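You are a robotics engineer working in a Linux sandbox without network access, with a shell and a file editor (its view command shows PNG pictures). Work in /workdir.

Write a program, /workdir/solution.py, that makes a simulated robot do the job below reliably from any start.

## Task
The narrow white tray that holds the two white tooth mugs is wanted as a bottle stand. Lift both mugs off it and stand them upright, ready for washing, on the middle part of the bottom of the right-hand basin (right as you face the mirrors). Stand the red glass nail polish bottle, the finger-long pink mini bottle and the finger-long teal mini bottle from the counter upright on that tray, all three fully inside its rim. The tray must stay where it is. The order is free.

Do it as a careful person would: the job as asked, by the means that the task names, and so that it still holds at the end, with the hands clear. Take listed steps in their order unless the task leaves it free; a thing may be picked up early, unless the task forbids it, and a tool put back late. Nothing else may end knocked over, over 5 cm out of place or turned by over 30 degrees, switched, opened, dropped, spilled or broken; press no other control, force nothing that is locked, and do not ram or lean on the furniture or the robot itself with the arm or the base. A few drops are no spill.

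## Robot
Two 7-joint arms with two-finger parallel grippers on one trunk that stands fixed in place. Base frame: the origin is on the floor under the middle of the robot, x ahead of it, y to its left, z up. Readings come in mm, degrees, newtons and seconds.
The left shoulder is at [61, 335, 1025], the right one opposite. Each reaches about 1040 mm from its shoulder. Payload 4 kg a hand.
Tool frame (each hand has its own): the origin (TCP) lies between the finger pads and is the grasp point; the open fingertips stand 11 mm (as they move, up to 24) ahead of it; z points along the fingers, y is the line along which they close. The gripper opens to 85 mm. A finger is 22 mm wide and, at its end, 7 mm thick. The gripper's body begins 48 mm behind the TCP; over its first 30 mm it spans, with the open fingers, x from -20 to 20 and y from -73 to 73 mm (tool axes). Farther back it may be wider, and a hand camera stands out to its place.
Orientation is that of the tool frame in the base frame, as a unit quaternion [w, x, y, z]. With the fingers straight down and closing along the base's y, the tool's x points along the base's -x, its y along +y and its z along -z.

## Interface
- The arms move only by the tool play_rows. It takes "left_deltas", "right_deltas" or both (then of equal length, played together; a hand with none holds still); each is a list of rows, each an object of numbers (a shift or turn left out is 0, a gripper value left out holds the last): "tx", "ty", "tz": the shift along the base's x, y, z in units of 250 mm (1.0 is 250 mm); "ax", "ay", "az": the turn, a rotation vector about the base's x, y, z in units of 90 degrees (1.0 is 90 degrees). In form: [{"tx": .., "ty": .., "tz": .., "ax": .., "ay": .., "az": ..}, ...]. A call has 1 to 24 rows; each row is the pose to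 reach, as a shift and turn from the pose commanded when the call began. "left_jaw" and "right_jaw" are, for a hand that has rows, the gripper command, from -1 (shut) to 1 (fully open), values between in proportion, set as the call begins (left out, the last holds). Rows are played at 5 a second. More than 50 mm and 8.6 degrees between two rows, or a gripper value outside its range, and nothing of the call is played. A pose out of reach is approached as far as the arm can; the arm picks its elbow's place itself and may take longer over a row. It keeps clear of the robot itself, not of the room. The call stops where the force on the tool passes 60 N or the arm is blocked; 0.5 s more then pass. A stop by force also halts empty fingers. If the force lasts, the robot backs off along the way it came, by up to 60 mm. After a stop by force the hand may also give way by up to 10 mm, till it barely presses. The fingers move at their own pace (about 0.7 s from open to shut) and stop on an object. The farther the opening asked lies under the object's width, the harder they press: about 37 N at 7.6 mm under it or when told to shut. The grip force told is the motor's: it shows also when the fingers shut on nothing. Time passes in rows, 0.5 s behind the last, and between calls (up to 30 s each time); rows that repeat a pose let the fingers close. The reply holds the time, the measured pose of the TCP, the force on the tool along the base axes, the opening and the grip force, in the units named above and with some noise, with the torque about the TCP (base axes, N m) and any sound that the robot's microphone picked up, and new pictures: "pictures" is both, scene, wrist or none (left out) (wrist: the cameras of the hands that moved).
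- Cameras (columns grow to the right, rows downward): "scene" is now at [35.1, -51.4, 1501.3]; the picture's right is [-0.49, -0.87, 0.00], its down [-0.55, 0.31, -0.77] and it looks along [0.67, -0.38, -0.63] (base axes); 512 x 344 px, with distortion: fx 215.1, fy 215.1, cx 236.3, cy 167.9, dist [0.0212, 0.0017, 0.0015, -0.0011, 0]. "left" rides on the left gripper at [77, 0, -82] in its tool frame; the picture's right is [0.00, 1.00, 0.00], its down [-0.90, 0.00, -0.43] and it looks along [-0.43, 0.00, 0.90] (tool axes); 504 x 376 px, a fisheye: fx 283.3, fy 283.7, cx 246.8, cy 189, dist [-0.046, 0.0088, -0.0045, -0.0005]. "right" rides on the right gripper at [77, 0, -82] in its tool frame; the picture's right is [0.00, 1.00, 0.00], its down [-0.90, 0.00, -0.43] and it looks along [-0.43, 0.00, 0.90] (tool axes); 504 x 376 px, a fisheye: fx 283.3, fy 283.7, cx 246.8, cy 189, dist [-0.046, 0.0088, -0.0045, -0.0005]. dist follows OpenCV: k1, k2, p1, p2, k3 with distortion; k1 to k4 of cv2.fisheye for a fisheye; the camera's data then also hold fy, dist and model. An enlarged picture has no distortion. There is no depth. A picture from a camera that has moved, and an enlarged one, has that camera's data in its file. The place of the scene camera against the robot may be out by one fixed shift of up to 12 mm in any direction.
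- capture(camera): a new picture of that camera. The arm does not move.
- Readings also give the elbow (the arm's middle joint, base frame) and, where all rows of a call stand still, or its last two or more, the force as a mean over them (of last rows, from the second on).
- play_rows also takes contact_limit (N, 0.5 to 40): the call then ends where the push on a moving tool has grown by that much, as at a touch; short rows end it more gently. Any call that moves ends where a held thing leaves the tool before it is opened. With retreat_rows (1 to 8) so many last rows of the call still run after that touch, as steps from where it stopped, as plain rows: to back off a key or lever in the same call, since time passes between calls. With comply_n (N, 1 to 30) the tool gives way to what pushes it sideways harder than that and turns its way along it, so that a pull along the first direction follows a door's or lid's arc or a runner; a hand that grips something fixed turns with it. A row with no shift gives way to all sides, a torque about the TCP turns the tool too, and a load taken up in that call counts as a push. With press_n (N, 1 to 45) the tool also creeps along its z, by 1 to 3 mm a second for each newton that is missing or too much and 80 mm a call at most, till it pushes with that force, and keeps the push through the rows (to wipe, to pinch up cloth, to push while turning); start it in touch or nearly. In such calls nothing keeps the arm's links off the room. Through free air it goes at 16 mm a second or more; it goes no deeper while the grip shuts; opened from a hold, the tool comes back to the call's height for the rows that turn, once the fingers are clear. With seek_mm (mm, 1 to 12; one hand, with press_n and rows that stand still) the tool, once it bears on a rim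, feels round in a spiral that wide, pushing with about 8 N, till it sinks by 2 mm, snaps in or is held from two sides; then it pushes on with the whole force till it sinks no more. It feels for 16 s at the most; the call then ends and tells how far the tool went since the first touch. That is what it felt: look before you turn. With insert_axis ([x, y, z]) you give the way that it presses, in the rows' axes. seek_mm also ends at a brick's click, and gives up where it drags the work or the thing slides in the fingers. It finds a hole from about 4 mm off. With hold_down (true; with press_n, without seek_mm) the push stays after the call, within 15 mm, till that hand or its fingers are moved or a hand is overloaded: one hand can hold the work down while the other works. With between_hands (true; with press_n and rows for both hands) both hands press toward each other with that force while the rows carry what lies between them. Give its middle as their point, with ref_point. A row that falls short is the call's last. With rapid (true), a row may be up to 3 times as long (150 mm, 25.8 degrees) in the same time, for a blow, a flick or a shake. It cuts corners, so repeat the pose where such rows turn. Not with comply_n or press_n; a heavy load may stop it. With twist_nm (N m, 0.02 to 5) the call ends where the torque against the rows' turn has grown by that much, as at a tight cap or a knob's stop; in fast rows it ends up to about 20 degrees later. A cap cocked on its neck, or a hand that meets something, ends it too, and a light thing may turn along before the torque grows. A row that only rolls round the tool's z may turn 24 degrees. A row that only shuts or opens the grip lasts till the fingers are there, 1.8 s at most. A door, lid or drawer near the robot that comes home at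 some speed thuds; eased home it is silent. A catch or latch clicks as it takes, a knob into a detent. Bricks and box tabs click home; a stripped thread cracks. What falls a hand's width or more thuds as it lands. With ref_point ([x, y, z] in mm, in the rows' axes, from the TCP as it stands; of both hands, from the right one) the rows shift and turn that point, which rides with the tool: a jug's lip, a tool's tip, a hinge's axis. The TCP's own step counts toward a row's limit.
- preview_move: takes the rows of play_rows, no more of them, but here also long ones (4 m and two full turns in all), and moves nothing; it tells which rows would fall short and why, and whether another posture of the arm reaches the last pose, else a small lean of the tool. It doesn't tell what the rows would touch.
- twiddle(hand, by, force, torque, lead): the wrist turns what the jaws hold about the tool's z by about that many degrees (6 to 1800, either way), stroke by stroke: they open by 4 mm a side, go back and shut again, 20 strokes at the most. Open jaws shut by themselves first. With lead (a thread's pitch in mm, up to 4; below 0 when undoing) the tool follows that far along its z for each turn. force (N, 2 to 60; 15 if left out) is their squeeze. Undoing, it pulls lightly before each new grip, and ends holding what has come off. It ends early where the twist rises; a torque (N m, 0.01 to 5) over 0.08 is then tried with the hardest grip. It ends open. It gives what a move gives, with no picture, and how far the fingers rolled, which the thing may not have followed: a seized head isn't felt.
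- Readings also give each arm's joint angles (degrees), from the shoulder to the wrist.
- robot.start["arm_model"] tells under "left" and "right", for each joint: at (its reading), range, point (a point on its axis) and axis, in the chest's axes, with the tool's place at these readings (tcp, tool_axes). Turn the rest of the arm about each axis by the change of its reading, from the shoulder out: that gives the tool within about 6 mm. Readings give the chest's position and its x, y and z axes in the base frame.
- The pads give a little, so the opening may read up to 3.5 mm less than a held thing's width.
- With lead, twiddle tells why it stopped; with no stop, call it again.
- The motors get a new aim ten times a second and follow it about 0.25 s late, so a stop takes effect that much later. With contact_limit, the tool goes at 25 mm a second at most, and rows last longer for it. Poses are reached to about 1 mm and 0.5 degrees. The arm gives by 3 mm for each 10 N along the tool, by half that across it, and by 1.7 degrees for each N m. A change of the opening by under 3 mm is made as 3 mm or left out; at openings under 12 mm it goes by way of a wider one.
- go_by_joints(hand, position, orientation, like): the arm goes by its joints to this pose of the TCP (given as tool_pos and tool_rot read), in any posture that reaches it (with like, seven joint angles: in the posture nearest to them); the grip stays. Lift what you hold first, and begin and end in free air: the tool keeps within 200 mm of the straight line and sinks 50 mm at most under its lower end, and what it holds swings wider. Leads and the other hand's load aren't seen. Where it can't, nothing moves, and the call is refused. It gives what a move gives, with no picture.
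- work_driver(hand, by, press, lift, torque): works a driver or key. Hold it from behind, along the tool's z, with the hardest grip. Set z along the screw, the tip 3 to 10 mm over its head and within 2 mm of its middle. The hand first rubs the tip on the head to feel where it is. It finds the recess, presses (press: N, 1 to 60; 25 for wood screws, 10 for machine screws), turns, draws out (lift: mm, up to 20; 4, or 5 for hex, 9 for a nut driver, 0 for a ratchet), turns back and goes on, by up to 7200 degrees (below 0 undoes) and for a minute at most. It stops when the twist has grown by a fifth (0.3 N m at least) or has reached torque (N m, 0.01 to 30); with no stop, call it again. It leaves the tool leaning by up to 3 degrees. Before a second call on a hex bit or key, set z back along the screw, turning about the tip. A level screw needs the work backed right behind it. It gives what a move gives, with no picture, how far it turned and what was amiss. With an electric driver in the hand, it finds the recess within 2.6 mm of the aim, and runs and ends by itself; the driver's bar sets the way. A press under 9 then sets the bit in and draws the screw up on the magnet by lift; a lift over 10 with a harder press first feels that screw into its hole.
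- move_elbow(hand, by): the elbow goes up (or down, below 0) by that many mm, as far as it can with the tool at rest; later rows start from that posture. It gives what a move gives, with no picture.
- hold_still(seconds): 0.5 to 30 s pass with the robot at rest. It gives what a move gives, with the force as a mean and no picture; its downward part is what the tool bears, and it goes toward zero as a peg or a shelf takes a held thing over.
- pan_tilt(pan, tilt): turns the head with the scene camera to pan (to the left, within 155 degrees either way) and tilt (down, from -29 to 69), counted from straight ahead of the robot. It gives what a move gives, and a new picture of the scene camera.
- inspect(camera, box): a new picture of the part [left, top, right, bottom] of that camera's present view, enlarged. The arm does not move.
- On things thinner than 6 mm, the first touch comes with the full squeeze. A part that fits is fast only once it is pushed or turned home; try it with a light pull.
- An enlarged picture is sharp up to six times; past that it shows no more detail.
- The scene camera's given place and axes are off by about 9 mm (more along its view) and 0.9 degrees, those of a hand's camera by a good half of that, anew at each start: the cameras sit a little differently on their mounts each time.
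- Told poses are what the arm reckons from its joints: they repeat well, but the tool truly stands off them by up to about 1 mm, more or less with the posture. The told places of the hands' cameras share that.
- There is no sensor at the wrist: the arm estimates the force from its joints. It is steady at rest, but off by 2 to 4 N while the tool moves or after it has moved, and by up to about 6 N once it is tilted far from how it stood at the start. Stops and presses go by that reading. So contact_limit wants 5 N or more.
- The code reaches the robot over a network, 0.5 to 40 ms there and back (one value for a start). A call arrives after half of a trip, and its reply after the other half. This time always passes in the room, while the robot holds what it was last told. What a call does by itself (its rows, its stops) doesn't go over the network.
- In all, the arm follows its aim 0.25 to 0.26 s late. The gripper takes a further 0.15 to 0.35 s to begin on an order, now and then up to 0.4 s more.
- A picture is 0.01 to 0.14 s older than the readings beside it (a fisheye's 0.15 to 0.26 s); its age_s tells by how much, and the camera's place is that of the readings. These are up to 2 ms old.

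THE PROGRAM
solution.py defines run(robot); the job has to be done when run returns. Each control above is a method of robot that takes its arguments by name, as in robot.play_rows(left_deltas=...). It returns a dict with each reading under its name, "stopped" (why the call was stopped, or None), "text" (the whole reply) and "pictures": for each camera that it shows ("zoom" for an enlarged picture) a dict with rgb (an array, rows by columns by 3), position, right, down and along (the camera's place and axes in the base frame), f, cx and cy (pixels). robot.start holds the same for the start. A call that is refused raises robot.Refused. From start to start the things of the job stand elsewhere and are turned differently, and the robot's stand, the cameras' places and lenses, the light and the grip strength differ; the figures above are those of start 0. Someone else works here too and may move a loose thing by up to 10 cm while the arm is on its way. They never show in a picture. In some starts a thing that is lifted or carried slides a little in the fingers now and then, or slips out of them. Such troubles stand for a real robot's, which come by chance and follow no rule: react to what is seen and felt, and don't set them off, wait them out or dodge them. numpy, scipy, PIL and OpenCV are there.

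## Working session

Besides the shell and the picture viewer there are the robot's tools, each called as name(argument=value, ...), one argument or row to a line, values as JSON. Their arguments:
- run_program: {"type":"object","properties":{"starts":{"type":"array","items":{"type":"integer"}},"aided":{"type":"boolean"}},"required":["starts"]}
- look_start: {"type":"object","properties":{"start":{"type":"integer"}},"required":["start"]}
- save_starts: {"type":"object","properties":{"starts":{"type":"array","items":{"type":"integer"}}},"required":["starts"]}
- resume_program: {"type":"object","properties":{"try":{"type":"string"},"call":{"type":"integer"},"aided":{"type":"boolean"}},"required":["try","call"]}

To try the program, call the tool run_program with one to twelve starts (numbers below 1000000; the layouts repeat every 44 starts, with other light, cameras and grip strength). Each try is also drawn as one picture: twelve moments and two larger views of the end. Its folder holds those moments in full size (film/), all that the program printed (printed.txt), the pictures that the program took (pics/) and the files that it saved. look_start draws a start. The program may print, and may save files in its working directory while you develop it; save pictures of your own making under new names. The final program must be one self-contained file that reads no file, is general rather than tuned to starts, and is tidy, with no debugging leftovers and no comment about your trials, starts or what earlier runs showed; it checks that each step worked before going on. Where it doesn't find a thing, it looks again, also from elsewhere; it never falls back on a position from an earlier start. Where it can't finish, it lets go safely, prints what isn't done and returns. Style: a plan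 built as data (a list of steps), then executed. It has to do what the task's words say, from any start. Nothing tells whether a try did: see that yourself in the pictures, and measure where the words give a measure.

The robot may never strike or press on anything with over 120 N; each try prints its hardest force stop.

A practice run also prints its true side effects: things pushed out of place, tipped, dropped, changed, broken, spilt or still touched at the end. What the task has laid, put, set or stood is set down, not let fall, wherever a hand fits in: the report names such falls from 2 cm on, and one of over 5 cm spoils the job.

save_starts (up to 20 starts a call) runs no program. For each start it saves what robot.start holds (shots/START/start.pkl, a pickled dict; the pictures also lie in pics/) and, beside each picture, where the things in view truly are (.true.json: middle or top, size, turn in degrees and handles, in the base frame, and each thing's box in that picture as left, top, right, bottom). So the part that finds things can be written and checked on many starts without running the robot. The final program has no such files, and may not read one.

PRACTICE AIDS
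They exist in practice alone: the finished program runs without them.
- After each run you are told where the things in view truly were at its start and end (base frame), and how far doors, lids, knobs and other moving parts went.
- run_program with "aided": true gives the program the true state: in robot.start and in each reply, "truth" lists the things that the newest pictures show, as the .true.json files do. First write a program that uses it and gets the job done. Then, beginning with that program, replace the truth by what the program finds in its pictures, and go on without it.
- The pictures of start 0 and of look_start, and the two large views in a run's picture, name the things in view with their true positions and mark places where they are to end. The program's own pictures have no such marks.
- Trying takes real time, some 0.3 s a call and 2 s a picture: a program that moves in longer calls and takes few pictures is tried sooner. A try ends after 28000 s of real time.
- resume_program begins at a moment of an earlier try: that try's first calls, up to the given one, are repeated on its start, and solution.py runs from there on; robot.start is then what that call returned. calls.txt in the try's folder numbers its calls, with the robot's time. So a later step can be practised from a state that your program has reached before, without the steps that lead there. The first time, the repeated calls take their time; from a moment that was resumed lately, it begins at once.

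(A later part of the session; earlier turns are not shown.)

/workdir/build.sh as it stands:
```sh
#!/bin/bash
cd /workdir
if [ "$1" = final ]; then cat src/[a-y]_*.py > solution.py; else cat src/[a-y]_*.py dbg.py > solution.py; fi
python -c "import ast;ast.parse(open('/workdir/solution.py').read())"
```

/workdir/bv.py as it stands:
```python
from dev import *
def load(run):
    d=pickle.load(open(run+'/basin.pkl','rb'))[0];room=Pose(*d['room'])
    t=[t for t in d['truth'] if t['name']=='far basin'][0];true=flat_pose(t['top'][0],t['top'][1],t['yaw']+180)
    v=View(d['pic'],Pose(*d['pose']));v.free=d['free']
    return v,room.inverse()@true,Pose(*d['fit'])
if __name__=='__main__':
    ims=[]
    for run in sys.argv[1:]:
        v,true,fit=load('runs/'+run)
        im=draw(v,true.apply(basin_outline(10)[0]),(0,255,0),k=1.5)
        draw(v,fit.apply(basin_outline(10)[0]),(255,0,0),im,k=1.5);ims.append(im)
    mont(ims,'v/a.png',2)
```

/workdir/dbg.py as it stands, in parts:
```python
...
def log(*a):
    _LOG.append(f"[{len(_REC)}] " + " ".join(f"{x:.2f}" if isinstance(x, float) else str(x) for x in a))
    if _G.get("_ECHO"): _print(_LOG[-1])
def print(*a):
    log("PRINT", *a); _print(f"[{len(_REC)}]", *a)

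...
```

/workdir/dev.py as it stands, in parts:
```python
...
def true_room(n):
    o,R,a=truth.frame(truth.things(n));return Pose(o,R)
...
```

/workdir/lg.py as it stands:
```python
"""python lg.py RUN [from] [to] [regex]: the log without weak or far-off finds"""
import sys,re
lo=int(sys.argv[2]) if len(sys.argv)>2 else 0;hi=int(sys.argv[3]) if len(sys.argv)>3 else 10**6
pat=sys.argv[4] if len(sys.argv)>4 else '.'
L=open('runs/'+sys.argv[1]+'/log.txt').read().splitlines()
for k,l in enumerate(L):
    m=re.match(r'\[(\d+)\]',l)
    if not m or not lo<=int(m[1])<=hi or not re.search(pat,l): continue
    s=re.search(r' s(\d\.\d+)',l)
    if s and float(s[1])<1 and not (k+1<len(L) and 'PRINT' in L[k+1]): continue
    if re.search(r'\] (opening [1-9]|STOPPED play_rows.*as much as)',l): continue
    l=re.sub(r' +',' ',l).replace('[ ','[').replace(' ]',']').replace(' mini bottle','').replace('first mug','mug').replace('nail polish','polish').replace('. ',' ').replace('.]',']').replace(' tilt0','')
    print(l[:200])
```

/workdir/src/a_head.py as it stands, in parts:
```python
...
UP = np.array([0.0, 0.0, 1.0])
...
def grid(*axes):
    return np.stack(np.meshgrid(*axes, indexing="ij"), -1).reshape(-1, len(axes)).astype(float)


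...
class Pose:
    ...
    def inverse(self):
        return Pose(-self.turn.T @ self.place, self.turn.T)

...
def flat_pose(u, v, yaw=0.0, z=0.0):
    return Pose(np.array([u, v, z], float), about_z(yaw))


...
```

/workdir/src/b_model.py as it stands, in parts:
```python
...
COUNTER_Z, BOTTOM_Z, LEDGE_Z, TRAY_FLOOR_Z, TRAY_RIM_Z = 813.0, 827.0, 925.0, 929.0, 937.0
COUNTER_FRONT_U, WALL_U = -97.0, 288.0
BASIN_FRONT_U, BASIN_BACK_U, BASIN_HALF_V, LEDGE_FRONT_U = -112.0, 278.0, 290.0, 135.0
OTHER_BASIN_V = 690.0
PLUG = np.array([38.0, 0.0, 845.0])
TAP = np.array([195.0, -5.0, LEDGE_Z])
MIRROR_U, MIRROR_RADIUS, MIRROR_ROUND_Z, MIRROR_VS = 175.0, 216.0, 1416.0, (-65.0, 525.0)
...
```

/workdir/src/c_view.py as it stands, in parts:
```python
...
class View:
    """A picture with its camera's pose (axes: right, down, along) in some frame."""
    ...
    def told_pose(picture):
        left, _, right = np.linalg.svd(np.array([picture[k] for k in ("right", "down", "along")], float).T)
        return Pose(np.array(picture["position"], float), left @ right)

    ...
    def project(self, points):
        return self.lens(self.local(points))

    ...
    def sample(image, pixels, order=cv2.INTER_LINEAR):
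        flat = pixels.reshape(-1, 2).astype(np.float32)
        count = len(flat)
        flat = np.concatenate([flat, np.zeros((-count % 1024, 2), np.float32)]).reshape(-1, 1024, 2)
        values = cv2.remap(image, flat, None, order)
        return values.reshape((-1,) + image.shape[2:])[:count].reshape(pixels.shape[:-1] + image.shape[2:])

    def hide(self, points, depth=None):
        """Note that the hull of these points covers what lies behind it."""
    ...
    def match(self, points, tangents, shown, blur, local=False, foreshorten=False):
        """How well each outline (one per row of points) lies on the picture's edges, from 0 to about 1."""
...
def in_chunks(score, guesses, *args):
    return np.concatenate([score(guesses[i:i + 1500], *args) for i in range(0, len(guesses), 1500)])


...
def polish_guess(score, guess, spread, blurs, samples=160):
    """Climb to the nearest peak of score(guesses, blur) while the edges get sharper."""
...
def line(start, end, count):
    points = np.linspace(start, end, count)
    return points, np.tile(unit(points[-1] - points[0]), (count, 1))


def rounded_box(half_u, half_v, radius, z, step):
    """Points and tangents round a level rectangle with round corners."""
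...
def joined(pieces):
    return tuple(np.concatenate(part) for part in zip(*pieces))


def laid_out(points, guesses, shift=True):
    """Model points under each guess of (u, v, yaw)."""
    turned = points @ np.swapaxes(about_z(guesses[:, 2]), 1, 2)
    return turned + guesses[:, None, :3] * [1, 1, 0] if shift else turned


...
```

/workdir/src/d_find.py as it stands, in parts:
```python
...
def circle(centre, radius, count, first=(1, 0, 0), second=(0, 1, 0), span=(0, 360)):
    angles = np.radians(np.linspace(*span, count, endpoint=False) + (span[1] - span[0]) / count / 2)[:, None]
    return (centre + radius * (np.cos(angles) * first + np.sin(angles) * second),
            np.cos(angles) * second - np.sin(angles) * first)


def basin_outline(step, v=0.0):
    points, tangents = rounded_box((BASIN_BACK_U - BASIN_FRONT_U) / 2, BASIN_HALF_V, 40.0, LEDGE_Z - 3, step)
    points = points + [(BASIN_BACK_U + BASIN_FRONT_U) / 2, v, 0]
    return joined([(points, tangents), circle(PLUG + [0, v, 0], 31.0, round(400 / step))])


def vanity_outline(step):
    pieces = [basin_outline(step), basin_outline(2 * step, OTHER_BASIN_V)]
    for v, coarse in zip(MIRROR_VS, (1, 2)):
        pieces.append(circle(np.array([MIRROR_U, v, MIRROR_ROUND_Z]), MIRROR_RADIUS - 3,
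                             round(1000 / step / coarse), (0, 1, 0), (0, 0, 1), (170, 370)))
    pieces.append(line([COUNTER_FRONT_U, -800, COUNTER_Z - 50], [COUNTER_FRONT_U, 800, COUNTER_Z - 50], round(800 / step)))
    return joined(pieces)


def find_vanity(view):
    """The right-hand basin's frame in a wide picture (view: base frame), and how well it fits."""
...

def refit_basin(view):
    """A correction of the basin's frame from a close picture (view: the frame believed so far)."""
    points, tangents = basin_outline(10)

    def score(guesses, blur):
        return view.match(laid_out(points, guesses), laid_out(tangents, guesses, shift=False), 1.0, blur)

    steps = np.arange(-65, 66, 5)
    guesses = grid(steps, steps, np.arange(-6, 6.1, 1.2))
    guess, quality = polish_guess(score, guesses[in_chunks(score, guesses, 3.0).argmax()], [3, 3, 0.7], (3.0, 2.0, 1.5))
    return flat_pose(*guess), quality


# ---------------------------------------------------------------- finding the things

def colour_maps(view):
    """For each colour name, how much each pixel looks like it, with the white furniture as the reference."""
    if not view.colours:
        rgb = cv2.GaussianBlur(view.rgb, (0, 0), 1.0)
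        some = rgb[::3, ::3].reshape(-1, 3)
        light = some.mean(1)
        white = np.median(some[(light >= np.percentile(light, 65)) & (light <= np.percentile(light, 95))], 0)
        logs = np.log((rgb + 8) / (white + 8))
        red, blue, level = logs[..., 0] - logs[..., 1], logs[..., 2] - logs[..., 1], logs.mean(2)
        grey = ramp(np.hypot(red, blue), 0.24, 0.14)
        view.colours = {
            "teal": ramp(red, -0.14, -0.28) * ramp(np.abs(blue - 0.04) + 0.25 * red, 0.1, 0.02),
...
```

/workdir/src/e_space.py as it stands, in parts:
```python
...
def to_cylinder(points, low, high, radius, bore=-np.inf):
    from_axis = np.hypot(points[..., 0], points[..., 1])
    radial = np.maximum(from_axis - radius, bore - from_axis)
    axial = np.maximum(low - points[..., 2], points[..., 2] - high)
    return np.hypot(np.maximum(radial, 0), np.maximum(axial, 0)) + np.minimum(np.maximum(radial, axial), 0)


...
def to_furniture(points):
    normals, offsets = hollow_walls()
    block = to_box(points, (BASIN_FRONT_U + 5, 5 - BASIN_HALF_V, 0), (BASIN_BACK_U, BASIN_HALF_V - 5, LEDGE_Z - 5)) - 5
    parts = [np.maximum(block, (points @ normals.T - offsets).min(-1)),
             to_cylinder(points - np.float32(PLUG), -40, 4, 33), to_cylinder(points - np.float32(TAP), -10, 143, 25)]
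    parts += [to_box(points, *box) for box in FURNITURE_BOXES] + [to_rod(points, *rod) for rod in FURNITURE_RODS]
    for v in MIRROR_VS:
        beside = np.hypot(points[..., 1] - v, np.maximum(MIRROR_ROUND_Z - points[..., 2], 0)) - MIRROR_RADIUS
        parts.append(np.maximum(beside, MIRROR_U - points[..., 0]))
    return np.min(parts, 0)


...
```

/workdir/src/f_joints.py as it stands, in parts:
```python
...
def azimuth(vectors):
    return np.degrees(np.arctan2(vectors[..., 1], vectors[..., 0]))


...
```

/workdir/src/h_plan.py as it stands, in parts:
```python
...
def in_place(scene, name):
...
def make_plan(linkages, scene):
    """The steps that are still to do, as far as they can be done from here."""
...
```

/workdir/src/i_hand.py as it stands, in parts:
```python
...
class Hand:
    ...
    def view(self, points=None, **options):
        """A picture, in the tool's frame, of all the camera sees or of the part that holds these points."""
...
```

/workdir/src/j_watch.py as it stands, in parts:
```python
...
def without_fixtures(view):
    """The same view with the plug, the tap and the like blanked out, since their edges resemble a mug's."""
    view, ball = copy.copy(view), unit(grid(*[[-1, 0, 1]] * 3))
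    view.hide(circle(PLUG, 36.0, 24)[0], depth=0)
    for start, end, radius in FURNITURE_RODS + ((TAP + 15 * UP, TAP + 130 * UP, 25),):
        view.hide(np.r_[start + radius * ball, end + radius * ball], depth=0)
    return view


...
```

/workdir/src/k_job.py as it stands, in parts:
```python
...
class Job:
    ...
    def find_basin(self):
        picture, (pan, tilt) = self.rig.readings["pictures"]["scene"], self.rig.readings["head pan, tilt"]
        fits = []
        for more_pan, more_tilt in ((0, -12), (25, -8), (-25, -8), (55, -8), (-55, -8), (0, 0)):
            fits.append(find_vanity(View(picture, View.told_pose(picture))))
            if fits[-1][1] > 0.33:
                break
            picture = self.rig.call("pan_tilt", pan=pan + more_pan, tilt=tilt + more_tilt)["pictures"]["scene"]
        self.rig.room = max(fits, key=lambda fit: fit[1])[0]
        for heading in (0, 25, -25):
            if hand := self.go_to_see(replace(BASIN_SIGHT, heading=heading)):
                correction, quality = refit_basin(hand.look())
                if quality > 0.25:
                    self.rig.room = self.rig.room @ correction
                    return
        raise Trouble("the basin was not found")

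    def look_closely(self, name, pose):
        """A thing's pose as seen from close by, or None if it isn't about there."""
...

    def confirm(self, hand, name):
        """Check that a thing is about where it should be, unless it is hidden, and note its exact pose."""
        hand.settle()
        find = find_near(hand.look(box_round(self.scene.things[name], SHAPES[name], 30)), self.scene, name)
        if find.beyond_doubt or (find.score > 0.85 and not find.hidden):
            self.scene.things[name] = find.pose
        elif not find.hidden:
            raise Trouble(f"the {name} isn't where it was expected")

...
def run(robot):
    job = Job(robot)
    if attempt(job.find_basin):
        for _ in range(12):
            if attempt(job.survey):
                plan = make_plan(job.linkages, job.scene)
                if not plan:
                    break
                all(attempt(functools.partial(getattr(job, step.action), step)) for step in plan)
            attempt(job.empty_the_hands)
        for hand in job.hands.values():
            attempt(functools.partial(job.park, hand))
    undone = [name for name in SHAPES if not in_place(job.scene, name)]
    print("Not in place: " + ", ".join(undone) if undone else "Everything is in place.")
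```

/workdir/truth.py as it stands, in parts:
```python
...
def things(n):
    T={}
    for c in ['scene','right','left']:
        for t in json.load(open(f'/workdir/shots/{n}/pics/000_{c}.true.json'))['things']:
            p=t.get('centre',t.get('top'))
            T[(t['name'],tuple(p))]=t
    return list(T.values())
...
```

```bash
cd /workdir && export OMP_NUM_THREADS=1 OPENBLAS_NUM_THREADS=1; grep -n "PLUG\|basin_outline" src/*.py | cut -c1-170; python - <<'E'
s=open('src/d_find.py').read()
old=s[s.index('def basin_outline'):s.index('def vanity_outline')]
s=s.replace(old,'''def basin_outline(step, v=0.0):
    points, tangents = rounded_box((BASIN_BACK_U - BASIN_FRONT_U) / 2, BASIN_HALF_V, 40.0, LEDGE_Z - 3, step)
    return points + [(BASIN_BACK_U + BASIN_FRONT_U) / 2, v, 0], tangents


''')
s=s.replace('''    pieces = [basin_outline(step), basin_outline(2 * step, OTHER_BASIN_V)]
    for v, coarse in zip(MIRROR_VS, (1, 2)):
        pieces.append(circle(np.array([MIRROR_U, v, MIRROR_ROUND_Z]), MIRROR_RADIUS - 3,
                             round(1000 / step / coarse), (0, 1, 0), (0, 0, 1), (170, 370)))
    pieces.append(line([COUNTER_FRONT_U, -800, COUNTER_Z - 50], [COUNTER_FRONT_U, 800, COUNTER_Z - 50], round(800 / step)))
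    return joined(pieces)
''','''    pieces = [line(*([COUNTER_FRONT_U, v, COUNTER_Z - 50] for v in (-800, 800)), round(800 / step))]
    for basin_v, mirror_v, apart in zip((0.0, OTHER_BASIN_V), MIRROR_VS, (step, 2 * step)):
        pieces += [basin_outline(apart, basin_v), circle(PLUG + [0, basin_v, 0], PLUG_RADIUS, round(400 / apart)),
                   circle(np.array([MIRROR_U, mirror_v, MIRROR_ROUND_Z]), MIRROR_RADIUS - 3, round(1000 / apart),
                          (0, 1, 0), (0, 0, 1), (170, 370))]
    return joined(pieces)
''')
old=s[s.index('def refit_basin'):s.index('# ---------------------------------------------------------------- finding the things')]
s=s.replace(old,'''def refit_basin(view):
    """A correction of the basin's frame from a close picture (view: the frame believed so far), and how well it fits.

    It goes by the dark plug and by the rim, except for its rounded front, which shows no clear edge.
    """
    rim, gap = basin_outline(10), circle(PLUG, PLUG_RADIUS, 24, span=(100, 260))
    rim = [part[rim[0][:, 0] > BASIN_FRONT_U + 20] for part in rim]
    on_plug = np.concatenate([circle(PLUG, radius, count)[0] for radius, count in ((8, 6), (17, 12), (25, 18))])
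    round_plug = circle(PLUG, PLUG_RADIUS + 13, 36)[0]
    light = np.log(cv2.GaussianBlur(view.rgb.mean(2), (0, 0), 1.5) + 8)

    def score(guesses, blur):
        inner, outer = (view.sample(light, view.project(laid_out(points, guesses))) for points in (on_plug, round_plug))
        usual = np.median(outer, 1, keepdims=True)
        darkness = np.clip(usual - inner, 0, 0.35).mean(1) - np.abs(outer - usual).mean(1)
        return darkness + sum(view.match(laid_out(points, guesses), laid_out(tangents, guesses, shift=False), 1.0, blur)
                              for points, tangents in (rim, gap)) / 2

    steps = np.arange(-90, 91, 5)
    guesses = grid(steps, steps, np.arange(-6, 6.1, 1.2))
    start = guesses[in_chunks(score, guesses, 3.0).argmax()]
    guess, quality = polish_guess(score, start, [3, 3, 0.7], (3.0, 2.0, 1.5))
    return flat_pose(*guess), quality


''')
open('src/d_find.py','w').write(s)
s=open('src/b_model.py').read()
s=s.replace("PLUG = np.array([38.0, 0.0, 845.0])","PLUG, PLUG_RADIUS = np.array([38.0, 0.0, 828.0]), 31.0")
open('src/b_model.py','w').write(s)
s=open('src/e_space.py').read()
s=s.replace("to_cylinder(points - np.float32(PLUG), -40, 4, 33), to_cylinder(points - np.float32(TAP), -10, 143, 25)]","to_cylinder(points - np.float32(PLUG), -20, 21, PLUG_RADIUS + 2),\n             to_cylinder(points - np.float32(TAP), -10, 143, 25)]")
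open('src/e_space.py','w').write(s)
s=open('src/j_watch.py').read()
s=s.replace("view.hide(circle(PLUG, 36.0, 24)[0], depth=0)","view.hide(circle(PLUG + 4 * UP, PLUG_RADIUS + 6, 24)[0], depth=0)")
open('src/j_watch.py','w').write(s)
s=open('src/k_job.py').read()
s=s.replace("if quality > 0.25:","if quality > 0.7:")
open('src/k_job.py','w').write(s)
E
./build.sh; cat > bt.py <<'E'
from bv import *
if sys.argv[1]=='r':
    E=[]
    for r in sorted(glob.glob('runs/*/basin.pkl')):
        v,true,old=load(os.path.dirname(r));f,q=refit_basin(v);e=true.inverse()@f
        v.pose=flat_pose(200,150)@v.pose
        E.append([*e.place[:2],azimuth(e.turn[:,0]),q,refit_basin(v)[1]])
    E=np.array(E);print('mean',E.mean(0),'sd',E.std(0),'max',np.abs(E).max(0),'min',E.min(0))
else:
    E=[]
    for n in list(range(46))+[88,89]:
        p=start(n)['pictures']['scene'];f,q=find_vanity(View(p,View.told_pose(p)));e=true_room(n).inverse()@f;E.append([*e.place[:2],azimuth(e.turn[:,0]),q])
    E=np.array(E);print('vanity mean',E.mean(0),'sd',E.std(0),'max',np.abs(E).max(0),'min',E.min(0));print(np.sort(np.abs(E[:,:2]).max(1))[-8:])
E
(timeout 550 python bt.py r & timeout 550 python bt.py v; wait)
```

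```text
src/b_model.py:7:PLUG = np.array([38.0, 0.0, 845.0])
src/d_find.py:9:def basin_outline(step, v=0.0):
src/d_find.py:12:    return joined([(points, tangents), circle(PLUG + [0, v, 0], 31.0, round(400 / step))])
src/d_find.py:16:    pieces = [basin_outline(step), basin_outline(2 * step, OTHER_BASIN_V)]
src/d_find.py:57:    points, tangents = basin_outline(10)
src/e_space.py:66:             to_cylinder(points - np.float32(PLUG), -40, 4, 33), to_cylinder(points - np.float32(TAP), -10, 143, 25)]
src/j_watch.py:65:    view.hide(circle(PLUG, 36.0, 24)[0], depth=0)
mean [ 0.09 -0.48 -0.1   1.01  0.18] sd [2.16 2.17 0.3  0.04 0.09] max [4.95 5.65 0.81 1.09 0.43] min [-4.95 -5.65 -0.81  0.89  0.06]
vanity mean [ 3.98 -1.67 -0.24  0.55] sd [9.14 8.91 0.99 0.08] max [27.27 27.28  3.61  0.67] min [-18.19 -27.28  -3.61   0.38]
[16.52 17.78 18.19 18.47 19.03 19.78 27.27 27.28]
```

```bash
cd /workdir && python - <<'E'
s=open('src/k_job.py').read()
s=s.replace('''    def confirm(self, hand, name):''','''    def plan(self):
        """The steps that are left. If none seems possible, the things get a closer look first."""
        if steps := make_plan(self.linkages, self.scene):
            return steps
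        left = [name for name in self.scene.things if not in_place(self.scene, name)]
        for name in left:
            self.scene.things[name] = self.look_closely(name, self.scene.things[name]) or self.scene.things[name]
        return make_plan(self.linkages, self.scene) if left else []

    def confirm(self, hand, name):''')
s=s.replace("                plan = make_plan(job.linkages, job.scene)\n","                plan = job.plan()\n")
open('src/k_job.py','w').write(s)
E
./build.sh; python -c "import solution"; cat src/f_joints.py | sed -n 1,400p | grep -n "def \|^class " 
```

```text
12:def azimuth(vectors):
16:def polar(vectors):
20:class Linkage:
23:    def __init__(self, side, chest):
27:    def postures(self, places, turns, swings=ELBOW_SWINGS):
51:    def frames(self, angles):
61:    def trunk_gap(self, *points):
65:    def links(self, angles):
72:class Stop:
79:def over_the_edge(places):
84:def joint_distance(some, others):
88:def stops_at(linkage, poses, swings=ELBOW_SWINGS, most_strain=6.0):
94:class Router:
97:    def __init__(self, linkage, scene, balls, other_links, load=None):
100:    def gaps(self, elbows, wrists, places, turns):
107:    def leg_costs(self, start, ends):
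124:    def is_free(self, start, end):
133:    def hubs(self, start, goal):
148:    def wrist_turns(self, start, goal):
156:    def in_the_open(self, stops):
162:    def route(self, start, goals):
```

run_program(
  starts=[13,22,23,24,25,26,27,28],
  aided=true,
)

```text
start 13: the program ran to its end; ended at 669 s after 337 calls; force stops 0; side effects: none; picture: runs/020_start13/film.png
truly, at the start (base frame, mm): tooth mug middle [660.0, -537.0, 967.0], turned 135.0 degrees; far basin top [351.0, -514.0, 827.0], turned 135.0 degrees; tooth mug middle [707.0, -489.0, 967.0], turned 135.0 degrees; nail polish middle [185.0, -879.0, 848.0], turned 18.0 degrees; mug tray middle [684.0, -512.0, 931.0], turned 135.0 degrees; mini body lotion bottle middle [91.0, -835.0, 859.0], turned 16.0 degrees; mug tray top [684.0, -512.0, 929.0], turned 135.0 degrees; mini shampoo bottle middle [40.0, -865.0, 859.0], turned 20.0 degrees; far tap lever middle [482.0, -652.0, 1051.0], turned to -0.0 degrees (shut 0.0, open 25.0); far basin pop-up plug middle [378.0, -541.0, 843.0], slid to -9.0 (shut -9.0, open 3.0); hand towel middle [720.0, -496.0, 1220.0], its own corners [[770.0, -488.0, 982.0], [629.0, -553.0, 996.0], [807.0, -462.0, 1235.0], [674.0, -402.0, 1240.0]], 8% lying open; squeegee middle [376.0, -830.0, 1016.0], turned 143.0 degrees; cleaning rag middle [588.0, -263.0, 825.0], its own corners [[666.0, -310.0, 816.0], [551.0, -201.0, 816.0], [517.0, -238.0, 816.0], [633.0, -334.0, 816.0]], 53% lying open; mirror door middle [428.0, -687.0, 1552.0], turned to 0.0 degrees (shut 0.0, open 100.0)
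truly, at the end (base frame, mm): tooth mug middle [297.0, -614.0, 864.0], turned 25.0 degrees; far basin top [351.0, -514.0, 827.0], turned 135.0 degrees; tooth mug middle [303.0, -529.0, 864.0], turned 4.0 degrees; nail polish middle [691.0, -517.0, 964.0], turned -2.0 degrees; mug tray middle [685.0, -512.0, 931.0], turned 135.0 degrees; mini body lotion bottle middle [711.0, -474.0, 975.0], turned 96.0 degrees; mug tray top [685.0, -512.0, 929.0], turned 135.0 degrees; mini shampoo bottle middle [646.0, -538.0, 975.0], turned 71.0 degrees; squeegee middle [376.0, -830.0, 1016.0], turned 143.0 degrees; hair dryer button middle [-112.0, -997.0, 868.0], slid to -0.0 (shut 0.0, open 2.0)
truly, parts that move: far tap lever turns from 0 (shut) to 25 (open) degrees: -0 at the start, -0 to -0 on the way, -0 at the end; far basin pop-up plug slides from -9 (shut) to 3 (open) mm: -9 at the start, -9 to -9 on the way, -9 at the end; mirror door turns from 0 (shut) to 100 (open) degrees: 0 at the start, 0 to 0 on the way, 0 at the end; hair dryer button slides from 0 (shut) to 2 (open) mm: -0 at the start, -0 to -0 on the way, -0 at the end; near tap lever turns from 0 (shut) to 25 (open) degrees: -0 at the start, -0 to -0 on the way, -0 at the end; near basin pop-up plug slides from -9 (shut) to 3 (open) mm: -9 at the start, -9 to -9 on the way, -9 at the end
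[77] the first mug can't be got at
[101] the first mug isn't where it was expected
[254] the teal mini bottle can't be set down there as it is held
[337] Everything is in place.
calls 337 real 690s

start 22: the program ran to its end; ended at 507 s after 283 calls; force stops 0; side effects: none; picture: runs/020_start22/film.png
truly, at the start (base frame, mm): tooth mug middle [828.0, 21.0, 967.0], turned -151.0 degrees; far basin top [612.0, -165.0, 827.0], turned 180.0 degrees; tooth mug middle [795.0, 80.0, 967.0], turned -151.0 degrees; nail polish middle [690.0, -550.0, 848.0], turned -81.0 degrees; mug tray middle [811.0, 52.0, 931.0], turned -151.0 degrees; mini body lotion bottle middle [534.0, -532.0, 859.0], turned -132.0 degrees; mug tray top [811.0, 52.0, 929.0], turned -151.0 degrees; mini shampoo bottle middle [652.0, -679.0, 859.0], turned -108.0 degrees; near basin pop-up plug middle [650.0, 525.0, 843.0], slid to -9.0 (shut -9.0, open 3.0); near tap lever middle [801.0, 521.0, 1051.0], turned to -0.0 degrees (shut 0.0, open 25.0)
truly, at the end (base frame, mm): tooth mug middle [586.0, -212.0, 864.0], turned 109.0 degrees; far basin top [612.0, -165.0, 827.0], turned 180.0 degrees; tooth mug middle [642.0, -277.0, 864.0], turned -161.0 degrees; nail polish middle [817.0, 54.0, 964.0], turned -71.0 degrees; mug tray middle [811.0, 52.0, 931.0], turned -151.0 degrees; mini body lotion bottle middle [823.0, 7.0, 975.0], turned -162.0 degrees; mug tray top [811.0, 52.0, 929.0], turned -151.0 degrees; mini shampoo bottle middle [778.0, 86.0, 975.0], turned -9.0 degrees
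truly, parts that move: near basin pop-up plug slides from -9 (shut) to 3 (open) mm: -9 at the start, -9 to -9 on the way, -9 at the end; near tap lever turns from 0 (shut) to 25 (open) degrees: -0 at the start, -0 to -0 on the way, -0 at the end; far tap lever turns from 0 (shut) to 25 (open) degrees: -0 at the start, -0 to -0 on the way, -0 at the end; far basin pop-up plug slides from -9 (shut) to 3 (open) mm: -9 at the start, -9 to -9 on the way, -9 at the end; mirror door turns from 0 (shut) to 100 (open) degrees: 0 at the start, 0 to 0 on the way, 0 at the end; hair dryer button slides from 0 (shut) to 2 (open) mm: -0 at the start, -0 to -0 on the way, -0 at the end
[152] the nail polish can't be set down there as it is held
[154] the nail polish can't be set down there as it is held
[156] the nail polish can't be set down there as it is held
[283] Everything is in place.
calls 283 real 545s

start 23: the program ran to its end; ended at 376 s after 212 calls; force stops 0; side effects: none; picture: runs/020_start23/film.png
truly, at the start (base frame, mm): tooth mug middle [833.0, -37.0, 967.0], turned 171.0 degrees; far basin top [612.0, -115.0, 827.0], turned 180.0 degrees; tooth mug middle [843.0, 29.0, 967.0], turned 171.0 degrees; nail polish middle [680.0, -440.0, 848.0], turned -161.0 degrees; mug tray middle [838.0, -2.0, 931.0], turned 171.0 degrees; mini body lotion bottle middle [545.0, -639.0, 859.0], turned -83.0 degrees; mug tray top [838.0, -2.0, 929.0], turned 171.0 degrees; mini shampoo bottle middle [649.0, -553.0, 859.0], turned -21.0 degrees; far tap lever middle [801.0, -120.0, 1051.0], turned to -0.0 degrees (shut 0.0, open 25.0); cleaning rag middle [602.0, 230.0, 825.0], its own corners [[690.0, 251.0, 816.0], [532.0, 248.0, 816.0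], [534.0, 197.0, 816.0], [684.0, 211.0, 816.0]], 53% lying open; far basin pop-up plug middle [650.0, -115.0, 843.0], slid to -9.0 (shut -9.0, open 3.0); hand towel middle [860.0, 158.0, 1220.0], its own corners [[890.0, 199.0, 982.0], [836.0, 51.0, 997.0], [897.0, 244.0, 1235.0], [761.0, 192.0, 1239.0]], 9% lying open
truly, at the end (base frame, mm): tooth mug middle [643.0, -222.0, 864.0], turned 141.0 degrees; far basin top [612.0, -115.0, 827.0], turned 180.0 degrees; tooth mug middle [584.0, -160.0, 864.0], turned 62.0 degrees; nail polish middle [831.0, -2.0, 964.0], turned 100.0 degrees; mug tray middle [838.0, -2.0, 931.0], turned 171.0 degrees; mini body lotion bottle middle [840.0, -50.0, 975.0], turned -2.0 degrees; mug tray top [838.0, -2.0, 929.0], turned 171.0 degrees; mini shampoo bottle middle [852.0, 42.0, 975.0], turned 49.0 degrees
truly, parts that move: far tap lever turns from 0 (shut) to 25 (open) degrees: -0 at the start, -0 to -0 on the way, -0 at the end; far basin pop-up plug slides from -9 (shut) to 3 (open) mm: -9 at the start, -9 to -9 on the way, -9 at the end; mirror door turns from 0 (shut) to 100 (open) degrees: 0 at the start, 0 to 0 on the way, 0 at the end; hair dryer button slides from 0 (shut) to 2 (open) mm: -0 at the start, -0 to -0 on the way, -0 at the end; near tap lever turns from 0 (shut) to 25 (open) degrees: -0 at the start, -0 to -0 on the way, -0 at the end; near basin pop-up plug slides from -9 (shut) to 3 (open) mm: -9 at the start, -9 to -9 on the way, -9 at the end
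[212] Everything is in place.
calls 212 real 386s

start 24: the program ran to its end; ended at 356 s after 213 calls; force stops 0; side effects: none; picture: runs/020_start24/film.png
truly, at the start (base frame, mm): tooth mug middle [849.0, 18.0, 967.0], turned 38.0 degrees; far basin top [662.0, -165.0, 827.0], turned 180.0 degrees; tooth mug middle [891.0, -35.0, 967.0], turned 38.0 degrees; mug tray middle [871.0, -9.0, 931.0], turned 38.0 degrees; mini body lotion bottle middle [707.0, -617.0, 859.0], turned -70.0 degrees; mug tray top [871.0, -9.0, 929.0], turned 38.0 degrees; mini shampoo bottle middle [615.0, -491.0, 859.0], turned 19.0 degrees
truly, at the end (base frame, mm): tooth mug middle [689.0, -271.0, 864.0], turned 18.0 degrees; far basin top [662.0, -165.0, 827.0], turned 180.0 degrees; tooth mug middle [674.0, -59.0, 864.0], turned 88.0 degrees; nail polish middle [759.0, -472.0, 848.0], turned -30.0 degrees; mug tray middle [871.0, -9.0, 931.0], turned 38.0 degrees; mini body lotion bottle middle [889.0, -53.0, 975.0], turned 34.0 degrees; mug tray top [871.0, -9.0, 929.0], turned 38.0 degrees; mini shampoo bottle middle [834.0, 19.0, 975.0], turned -25.0 degrees
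truly, parts that move: far tap lever turns from 0 (shut) to 25 (open) degrees: -0 at the start, -0 to -0 on the way, -0 at the end; far basin pop-up plug slides from -9 (shut) to 3 (open) mm: -9 at the start, -9 to -9 on the way, -9 at the end; mirror door turns from 0 (shut) to 100 (open) degrees: 0 at the start, 0 to 0 on the way, 0 at the end; hair dryer button slides from 0 (shut) to 2 (open) mm: -0 at the start, -0 to -0 on the way, -0 at the end
[213] Not in place: nail polish
calls 213 real 373s

start 25: the program ran to its end; ended at 412 s after 215 calls; force stops 0; side effects: none; picture: runs/020_start25/film.png
truly, at the start (base frame, mm): tooth mug middle [836.0, 56.0, 967.0], turned -15.0 degrees; far basin top [612.0, -165.0, 827.0], turned 180.0 degrees; tooth mug middle [819.0, -8.0, 967.0], turned -15.0 degrees; nail polish middle [576.0, -680.0, 848.0], turned 127.0 degrees; mug tray middle [827.0, 23.0, 931.0], turned -15.0 degrees; mini body lotion bottle middle [534.0, -560.0, 859.0], turned 23.0 degrees; mug tray top [827.0, 23.0, 929.0], turned -15.0 degrees; mini shampoo bottle middle [639.0, -534.0, 859.0], turned -106.0 degrees; near basin pop-up plug middle [650.0, 525.0, 843.0], slid to -9.0 (shut -9.0, open 3.0); near tap lever middle [801.0, 521.0, 1051.0], turned to -0.0 degrees (shut 0.0, open 25.0)
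truly, at the end (base frame, mm): tooth mug middle [587.0, -209.0, 864.0], turned 59.0 degrees; far basin top [612.0, -165.0, 827.0], turned 180.0 degrees; tooth mug middle [644.0, -272.0, 864.0], turned -111.0 degrees; nail polish middle [839.0, 20.0, 964.0], turned -128.0 degrees; mug tray middle [827.0, 23.0, 931.0], turned -15.0 degrees; mini body lotion bottle middle [832.0, 69.0, 975.0], turned -2.0 degrees; mug tray top [827.0, 23.0, 929.0], turned -15.0 degrees; mini shampoo bottle middle [808.0, -20.0, 975.0], turned -131.0 degrees
truly, parts that move: near basin pop-up plug slides from -9 (shut) to 3 (open) mm: -9 at the start, -9 to -9 on the way, -9 at the end; near tap lever turns from 0 (shut) to 25 (open) degrees: -0 at the start, -0 to -0 on the way, -0 at the end; far tap lever turns from 0 (shut) to 25 (open) degrees: -0 at the start, -0 to -0 on the way, -0 at the end; far basin pop-up plug slides from -9 (shut) to 3 (open) mm: -9 at the start, -9 to -9 on the way, -9 at the end; mirror door turns from 0 (shut) to 100 (open) degrees: 0 at the start, 0 to 0 on the way, 0 at the end; hair dryer button slides from 0 (shut) to 2 (open) mm: -0 at the start, -0 to -0 on the way, -0 at the end
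[215] Everything is in place.
calls 215 real 459s

start 26: the program ran to its end; ended at 461 s after 243 calls; force stops 0; side effects: none; picture: runs/020_start26/film.png
truly, at the start (base frame, mm): tooth mug middle [844.0, 90.0, 967.0], turned -180.0 degrees; far basin top [612.0, -65.0, 827.0], turned -180.0 degrees; tooth mug middle [844.0, 157.0, 967.0], turned 180.0 degrees; nail polish middle [670.0, -408.0, 848.0], turned 17.0 degrees; mug tray middle [844.0, 125.0, 931.0], turned 180.0 degrees; mini body lotion bottle middle [759.0, -572.0, 859.0], turned 149.0 degrees; mug tray top [844.0, 125.0, 929.0], turned 180.0 degrees; mini shampoo bottle middle [561.0, -466.0, 859.0], turned 96.0 degrees; cleaning rag middle [602.0, 280.0, 825.0], its own corners [[690.0, 302.0, 816.0], [532.0, 298.0, 816.0], [534.0, 247.0, 816.0], [684.0, 261.0, 816.0]], 53% lying open; far basin pop-up plug middle [650.0, -65.0, 843.0], slid to -9.0 (shut -9.0, open 3.0); far tap lever middle [801.0, -70.0, 1051.0], turned to -0.0 degrees (shut 0.0, open 25.0); hand towel middle [860.0, 208.0, 1220.0], its own corners [[890.0, 250.0, 982.0], [840.0, 100.0, 998.0], [897.0, 294.0, 1235.0], [761.0, 241.0, 1239.0]], 9% lying open
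truly, at the end (base frame, mm): tooth mug middle [644.0, -174.0, 864.0], turned 108.0 degrees; far basin top [612.0, -65.0, 827.0], turned -180.0 degrees; tooth mug middle [587.0, -111.0, 864.0], turned 100.0 degrees; nail polish middle [854.0, 124.0, 964.0], turned -22.0 degrees; mug tray middle [844.0, 125.0, 931.0], turned -180.0 degrees; mini body lotion bottle middle [836.0, 76.0, 975.0], turned 140.0 degrees; mug tray top [844.0, 125.0, 929.0], turned -180.0 degrees; mini shampoo bottle middle [834.0, 168.0, 975.0], turned 138.0 degrees; hair dryer button middle [626.0, -734.0, 868.0], slid to -0.0 (shut 0.0, open 2.0)
truly, parts that move: far basin pop-up plug slides from -9 (shut) to 3 (open) mm: -9 at the start, -9 to -9 on the way, -9 at the end; far tap lever turns from 0 (shut) to 25 (open) degrees: -0 at the start, -0 to -0 on the way, -0 at the end; hair dryer button slides from 0 (shut) to 2 (open) mm: -0 at the start, -0 to -0 on the way, -0 at the end; mirror door turns from 0 (shut) to 100 (open) degrees: 0 at the start, 0 to 0 on the way, 0 at the end; near tap lever turns from 0 (shut) to 25 (open) degrees: -0 at the start, -0 to -0 on the way, -0 at the end; near basin pop-up plug slides from -9 (shut) to 3 (open) mm: -9 at the start, -9 to -9 on the way, -9 at the end; bathroom cleaner trigger turns from 0 (shut) to 20 (open) degrees: -0 at the start, -0 to -0 on the way, -0 at the end
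[60] the second mug isn't where it was expected
[243] Everything is in place.
calls 243 real 500s

start 27: the program ran to its end; ended at 511 s after 281 calls; force stops 0; side effects: none; picture: runs/020_start27/film.png
truly, at the start (base frame, mm): tooth mug middle [786.0, -60.0, 967.0], turned 123.0 degrees; far basin top [612.0, -215.0, 827.0], turned 180.0 degrees; tooth mug middle [842.0, -24.0, 967.0], turned 123.0 degrees; nail polish middle [653.0, -695.0, 848.0], turned 106.0 degrees; mug tray middle [815.0, -41.0, 931.0], turned 123.0 degrees; mini body lotion bottle middle [622.0, -568.0, 859.0], turned -126.0 degrees; mini shampoo bottle middle [549.0, -615.0, 859.0], turned 44.0 degrees; near basin pop-up plug middle [650.0, 475.0, 843.0], slid to -9.0 (shut -9.0, open 3.0); near tap lever middle [801.0, 471.0, 1051.0], turned to -0.0 degrees (shut 0.0, open 25.0)
truly, at the end (base frame, mm): tooth mug middle [641.0, -326.0, 864.0], turned 143.0 degrees; far basin top [612.0, -215.0, 827.0], turned 180.0 degrees; tooth mug middle [626.0, -114.0, 864.0], turned 153.0 degrees; nail polish middle [817.0, -39.0, 964.0], turned -130.0 degrees; mug tray middle [815.0, -41.0, 931.0], turned 123.0 degrees; mini body lotion bottle middle [855.0, -15.0, 975.0], turned -162.0 degrees; mug tray top [815.0, -41.0, 929.0], turned 123.0 degrees; mini shampoo bottle middle [778.0, -65.0, 975.0], turned 78.0 degrees
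truly, parts that move: near basin pop-up plug slides from -9 (shut) to 3 (open) mm: -9 at the start, -9 to -9 on the way, -9 at the end; near tap lever turns from 0 (shut) to 25 (open) degrees: -0 at the start, -0 to -0 on the way, -0 at the end; far tap lever turns from 0 (shut) to 25 (open) degrees: -0 at the start, -0 to -0 on the way, -0 at the end; far basin pop-up plug slides from -9 (shut) to 3 (open) mm: -9 at the start, -9 to -9 on the way, -9 at the end; mirror door turns from 0 (shut) to 100 (open) degrees: 0 at the start, 0 to 0 on the way, 0 at the end; hair dryer button slides from 0 (shut) to 2 (open) mm: -0 at the start, -0 to -0 on the way, -0 at the end
[281] Everything is in place.
calls 281 real 604s

start 28: the program ran to its end; ended at 436 s after 244 calls; force stops 0; side effects: none; picture: runs/020_start28/film.png
truly, at the start (base frame, mm): tooth mug middle [894.0, -60.0, 967.0], turned 180.0 degrees; far basin top [662.0, -215.0, 827.0], turned 180.0 degrees; tooth mug middle [894.0, 7.0, 967.0], turned 180.0 degrees; nail polish middle [648.0, -752.0, 848.0], turned -75.0 degrees; mug tray middle [894.0, -25.0, 931.0], turned 180.0 degrees; mini body lotion bottle middle [740.0, -660.0, 859.0], turned 68.0 degrees; mug tray top [894.0, -25.0, 929.0], turned 180.0 degrees; mini shampoo bottle middle [631.0, -536.0, 859.0], turned -79.0 degrees
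truly, at the end (base frame, mm): tooth mug middle [694.0, -323.0, 864.0], turned -170.0 degrees; far basin top [662.0, -215.0, 827.0], turned 180.0 degrees; tooth mug middle [678.0, -110.0, 864.0], turned -149.0 degrees; nail polish middle [905.0, -25.0, 964.0], turned -56.0 degrees; mug tray middle [894.0, -25.0, 931.0], turned 180.0 degrees; mini body lotion bottle middle [886.0, 21.0, 975.0], turned 118.0 degrees; mug tray top [894.0, -25.0, 929.0], turned 180.0 degrees; mini shampoo bottle middle [886.0, -71.0, 975.0], turned -139.0 degrees
truly, parts that move: far tap lever turns from 0 (shut) to 25 (open) degrees: -0 at the start, -0 to -0 on the way, -0 at the end; far basin pop-up plug slides from -9 (shut) to 3 (open) mm: -9 at the start, -9 to -9 on the way, -9 at the end; mirror door turns from 0 (shut) to 100 (open) degrees: 0 at the start, 0 to 0 on the way, 0 at the end; near tap lever turns from 0 (shut) to 25 (open) degrees: -0 at the start, -0 to -0 on the way, -0 at the end; hair dryer button slides from 0 (shut) to 2 (open) mm: -0 at the start, -0 to -0 on the way, -0 at the end
[244] Everything is in place.
calls 244 real 497s
```

```bash
cd /workdir && python summ.py 020 | cut -c1-200; python lg.py 020_start24 0 300 'SURVEY|PLAN|PRINT|polish|room'; echo; python lg.py 020_start22 125 175; echo; python lg.py 020_start26 45 62
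```

```text
020_start13 margins [10, 12, 11] mugs [[33, -109], [-23, -45]] [] slides []
020_start22 margins [11, 10, 9] mugs [[-26, -47], [30, -112]] [] slides [('152', '-4.7  0.6  7.7'), ('154', '-5.4  0.6  7.2'), ('156', '-5.4  0.6  7.2')]
020_start23 margins [11, 10, 11] mugs [[31, -107], [-28, -45]] [] slides []
020_start24 margins [-434, 8, 9] mugs [[27, -106], [12, 106]] [] slides [('173', ' 4.2  0.  -2.6')]
020_start25 margins [5, 11, 11] mugs [[-25, -44], [32, -107]] [] slides []
020_start26 margins [8, 8, 11] mugs [[32, -109], [-25, -46]] [] slides [('137', ' 3.7 -2.2  7.7'), ('140', ' 3.6 -2.6  7.2'), ('144', ' 6.8 -2.3  9.7')]
020_start27 margins [17, 9, 13] mugs [[29, -111], [14, 101]] [] slides []
020_start28 margins [6, 11, 11] mugs [[32, -108], [16, 105]] [] slides []
[4] room [659.3 -163.8 0] 0.10 TRUE at [2.7 -1.2 827] yaw 180.0
[15] stand polish [101.8 -307.9 813] e0.70 c0.89 s1.84 ERR [2.7 0.5 0]
[15] stand polish [101.8 -307.8 813] e0.69 c0.87 s1.82 ERR [2.7 0.6 0]
[15] SURVEY 25s {'first ': [228.0, 130.0, 929.0, 0], 'second': [187.0, 183.0, 929.0, 0], 'nail p': [102.0, -308.0, 813.0, 0], 'pink m': [49.0, -453.0, 813.0, 0], 'teal m': [-43.0, -327.0, 813.0, 0]}
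[15] PLAN 51s [('second', 30.0, -108.0), ('first ', -10.0, 65.0), ('first ', 15.0, 105.0), ('pink m', 46.0, -10.0), ('teal m', -46.0, -10.0)]
[157] stand polish [92.8 -311.5 813] e0.60 c0.91 s1.70 ERR [-6.3 -3 0]
[160] stand polish [91 -312.6 813] e0.55 c0.93 s1.64 ERR [-8.1 -4.2 0]
[204] stand polish [101.5 -307.5 813] e0.69 c0.90 s1.84 ERR [2.4 0.9 0]
[204] stand polish [102.3 -306.9 813] e0.65 c0.91 s1.79 ERR [3.2 1.5 0]
[208] SURVEY 28s {'first ': [12.0, 106.0, 827.0, 0], 'second': [27.0, -105.0, 827.0, 0], 'pink m': [231.0, 109.0, 929.0, 0], 'teal m': [177.0, 181.0, 929.0, 0], 'nail p': [102.0, -308.0, 813.0, 0]}
[208] PLAN 1s []
[212] stand polish [98.6 -307.4 813] e0.66 c0.81 s1.71 ERR [-0.5 1 0]
[212] PLAN 0s []
[213] PRINT Not in place: polish

[125] stand pink [209.7 172.3 929] e0.46 c0.96 s1.52 ERR [-1.1 -1.8 0]
[130] stand pink [210.5 173.1 929] e0.58 c0.93 s1.70 ERR [-0.4 -1.1 0]
[130] tray [197.8 218.3 929] -60.56 0.60 ERR [-1 -0.8 0] yaw 0.4
[132] TAKE polish right sur0 t54u h-10 c1.4 at[69 -390.1 878] empty[-52, 9, 38, -104, 18, 76] loaded[0, 0, 60, -72, 13, 113]
[134] stand teal [38.1 -511.5 813] e0.53 c0.98 s1.65 ERR [-2.8 0.6 0]
[136] stand polish [72 -383 813] e0.70 c0.90 s1.86 ERR [-6.7 0.1 0]
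[137] TAKE polish right sur0 t54u h0 c1.1 at[72 -383 878] empty[-53, 0, 38, -105, 0, 76] loaded[0, 0, 22, -101, 0, 95]
[139] stand teal [37.7 -511.5 813] e0.51 c0.98 s1.61 ERR [-3.2 0.6 0]
[141] stand polish [70 -383.9 813] e0.65 c0.95 s1.82 ERR [-8.7 -0.8 0]
[144] stand polish [69.2 -383.9 813] e0.45 c0.96 s1.50 ERR [-9.5 -0.8 0]
[146] opening 0.00 -> 14.90 F [-0.3 -1.5 5.5] [69.6 -383.5 877.3]
[148] imprint 399 TRUE shift [-5.5 0.1 7.6] tilt 0
[152] held polish n399 shift [0 0 0] swivel 0.0 q0 0.62 w14.9 TRUE shift [-4.7 0.6 7.7] tilt 1 (est 0.4)
[152] route right 2.2s None
[152] route right 2.3s None
[152] route right 2.0s None
[152] route right 2.0s None
[152] route right 2.1s None
[152] route right 1.9s None
[152] PRINT the polish can't be set down there as it is held
[154] held polish n399 shift [0 0 0] swivel 0.0 q0 0.62 w14.9 TRUE shift [-5.4 0.6 7.2] tilt 1 (est 0.4)
[154] PRINT the polish can't be set down there as it is held
[156] held polish n399 shift [0 0 0] swivel 0.0 q0 0.62 w14.9 TRUE shift [-5.4 0.6 7.2] tilt 1 (est 0.4)
[156] PRINT the polish can't be set down there as it is held
[158] held polish n399 shift [0 0 0] swivel 0.0 q0 0.62 w14.9 TRUE shift [-5.4 0.6 7.2] tilt 1 (est 0.4)
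[162] held polish n399 shift [0 0 0] swivel 0.0 q0 0.55 w14.9 TRUE shift [-3.9 0.2 6.6] tilt 1 (est 0.3)
[163] stand mug [26.3 -106.5 827] e0.39 c0.84 s1.09 ERR [-3.9 3.7 0.5]
[163] in sight 0.31 score 1.09
[163] stand mug [-26.3 -44.5 827] e0.68 c0.93 s1.88 ERR [-0.5 0.7 0.5]
[167] held polish n399 shift [0 0 0] swivel 0.0 q0 0.55 w14.9 TRUE shift [-3.3 -0.2 6.4] tilt 1 (est 0.3)
[167] LEAVE polish [-15 20 827] right sur0 t54u h-80 c13.7 at[-15 19.7 891.3] empty[-5, 26, 59, -5, 26, 139] loaded[0, 0, 60, 0, 0, 130]
[170] glide stopped in row 12 (right [-0.2 0.3 7] F [0.7 -0.6 3.9] [49 64 22 55 28 90 58]
[175] stand polish [-14.1 13.8 827] e0.73 c0.81 s1.83 ERR [-0.2 1 1]

[47] glide stopped in row 12 (left h [0.3 -0.2 6.1] F [0.5 -1.3 0.3] [12 62 -57 68 -131 -38 6]
[52] stand mug [30.4 -108.6 827] e0.69 c0.93 s1.93 ERR [-1.1 -0.8 0.5]
[54] TAKE second mug left sur4 t36o h37 c12.9 at[214.4 238.1 999.8] empty[-31, -23, 53, -121, -23, 73] loaded[0, 0, 22, -91, -68, 74]
[57] in sight 0.09 score 0.70
[60] stand mug [230.8 224.8 929] e0.12 c0.60 s0.34 ERR [-0.8 1.7 -0.5]
[60] PRINT the second mug isn't where it was expected
```

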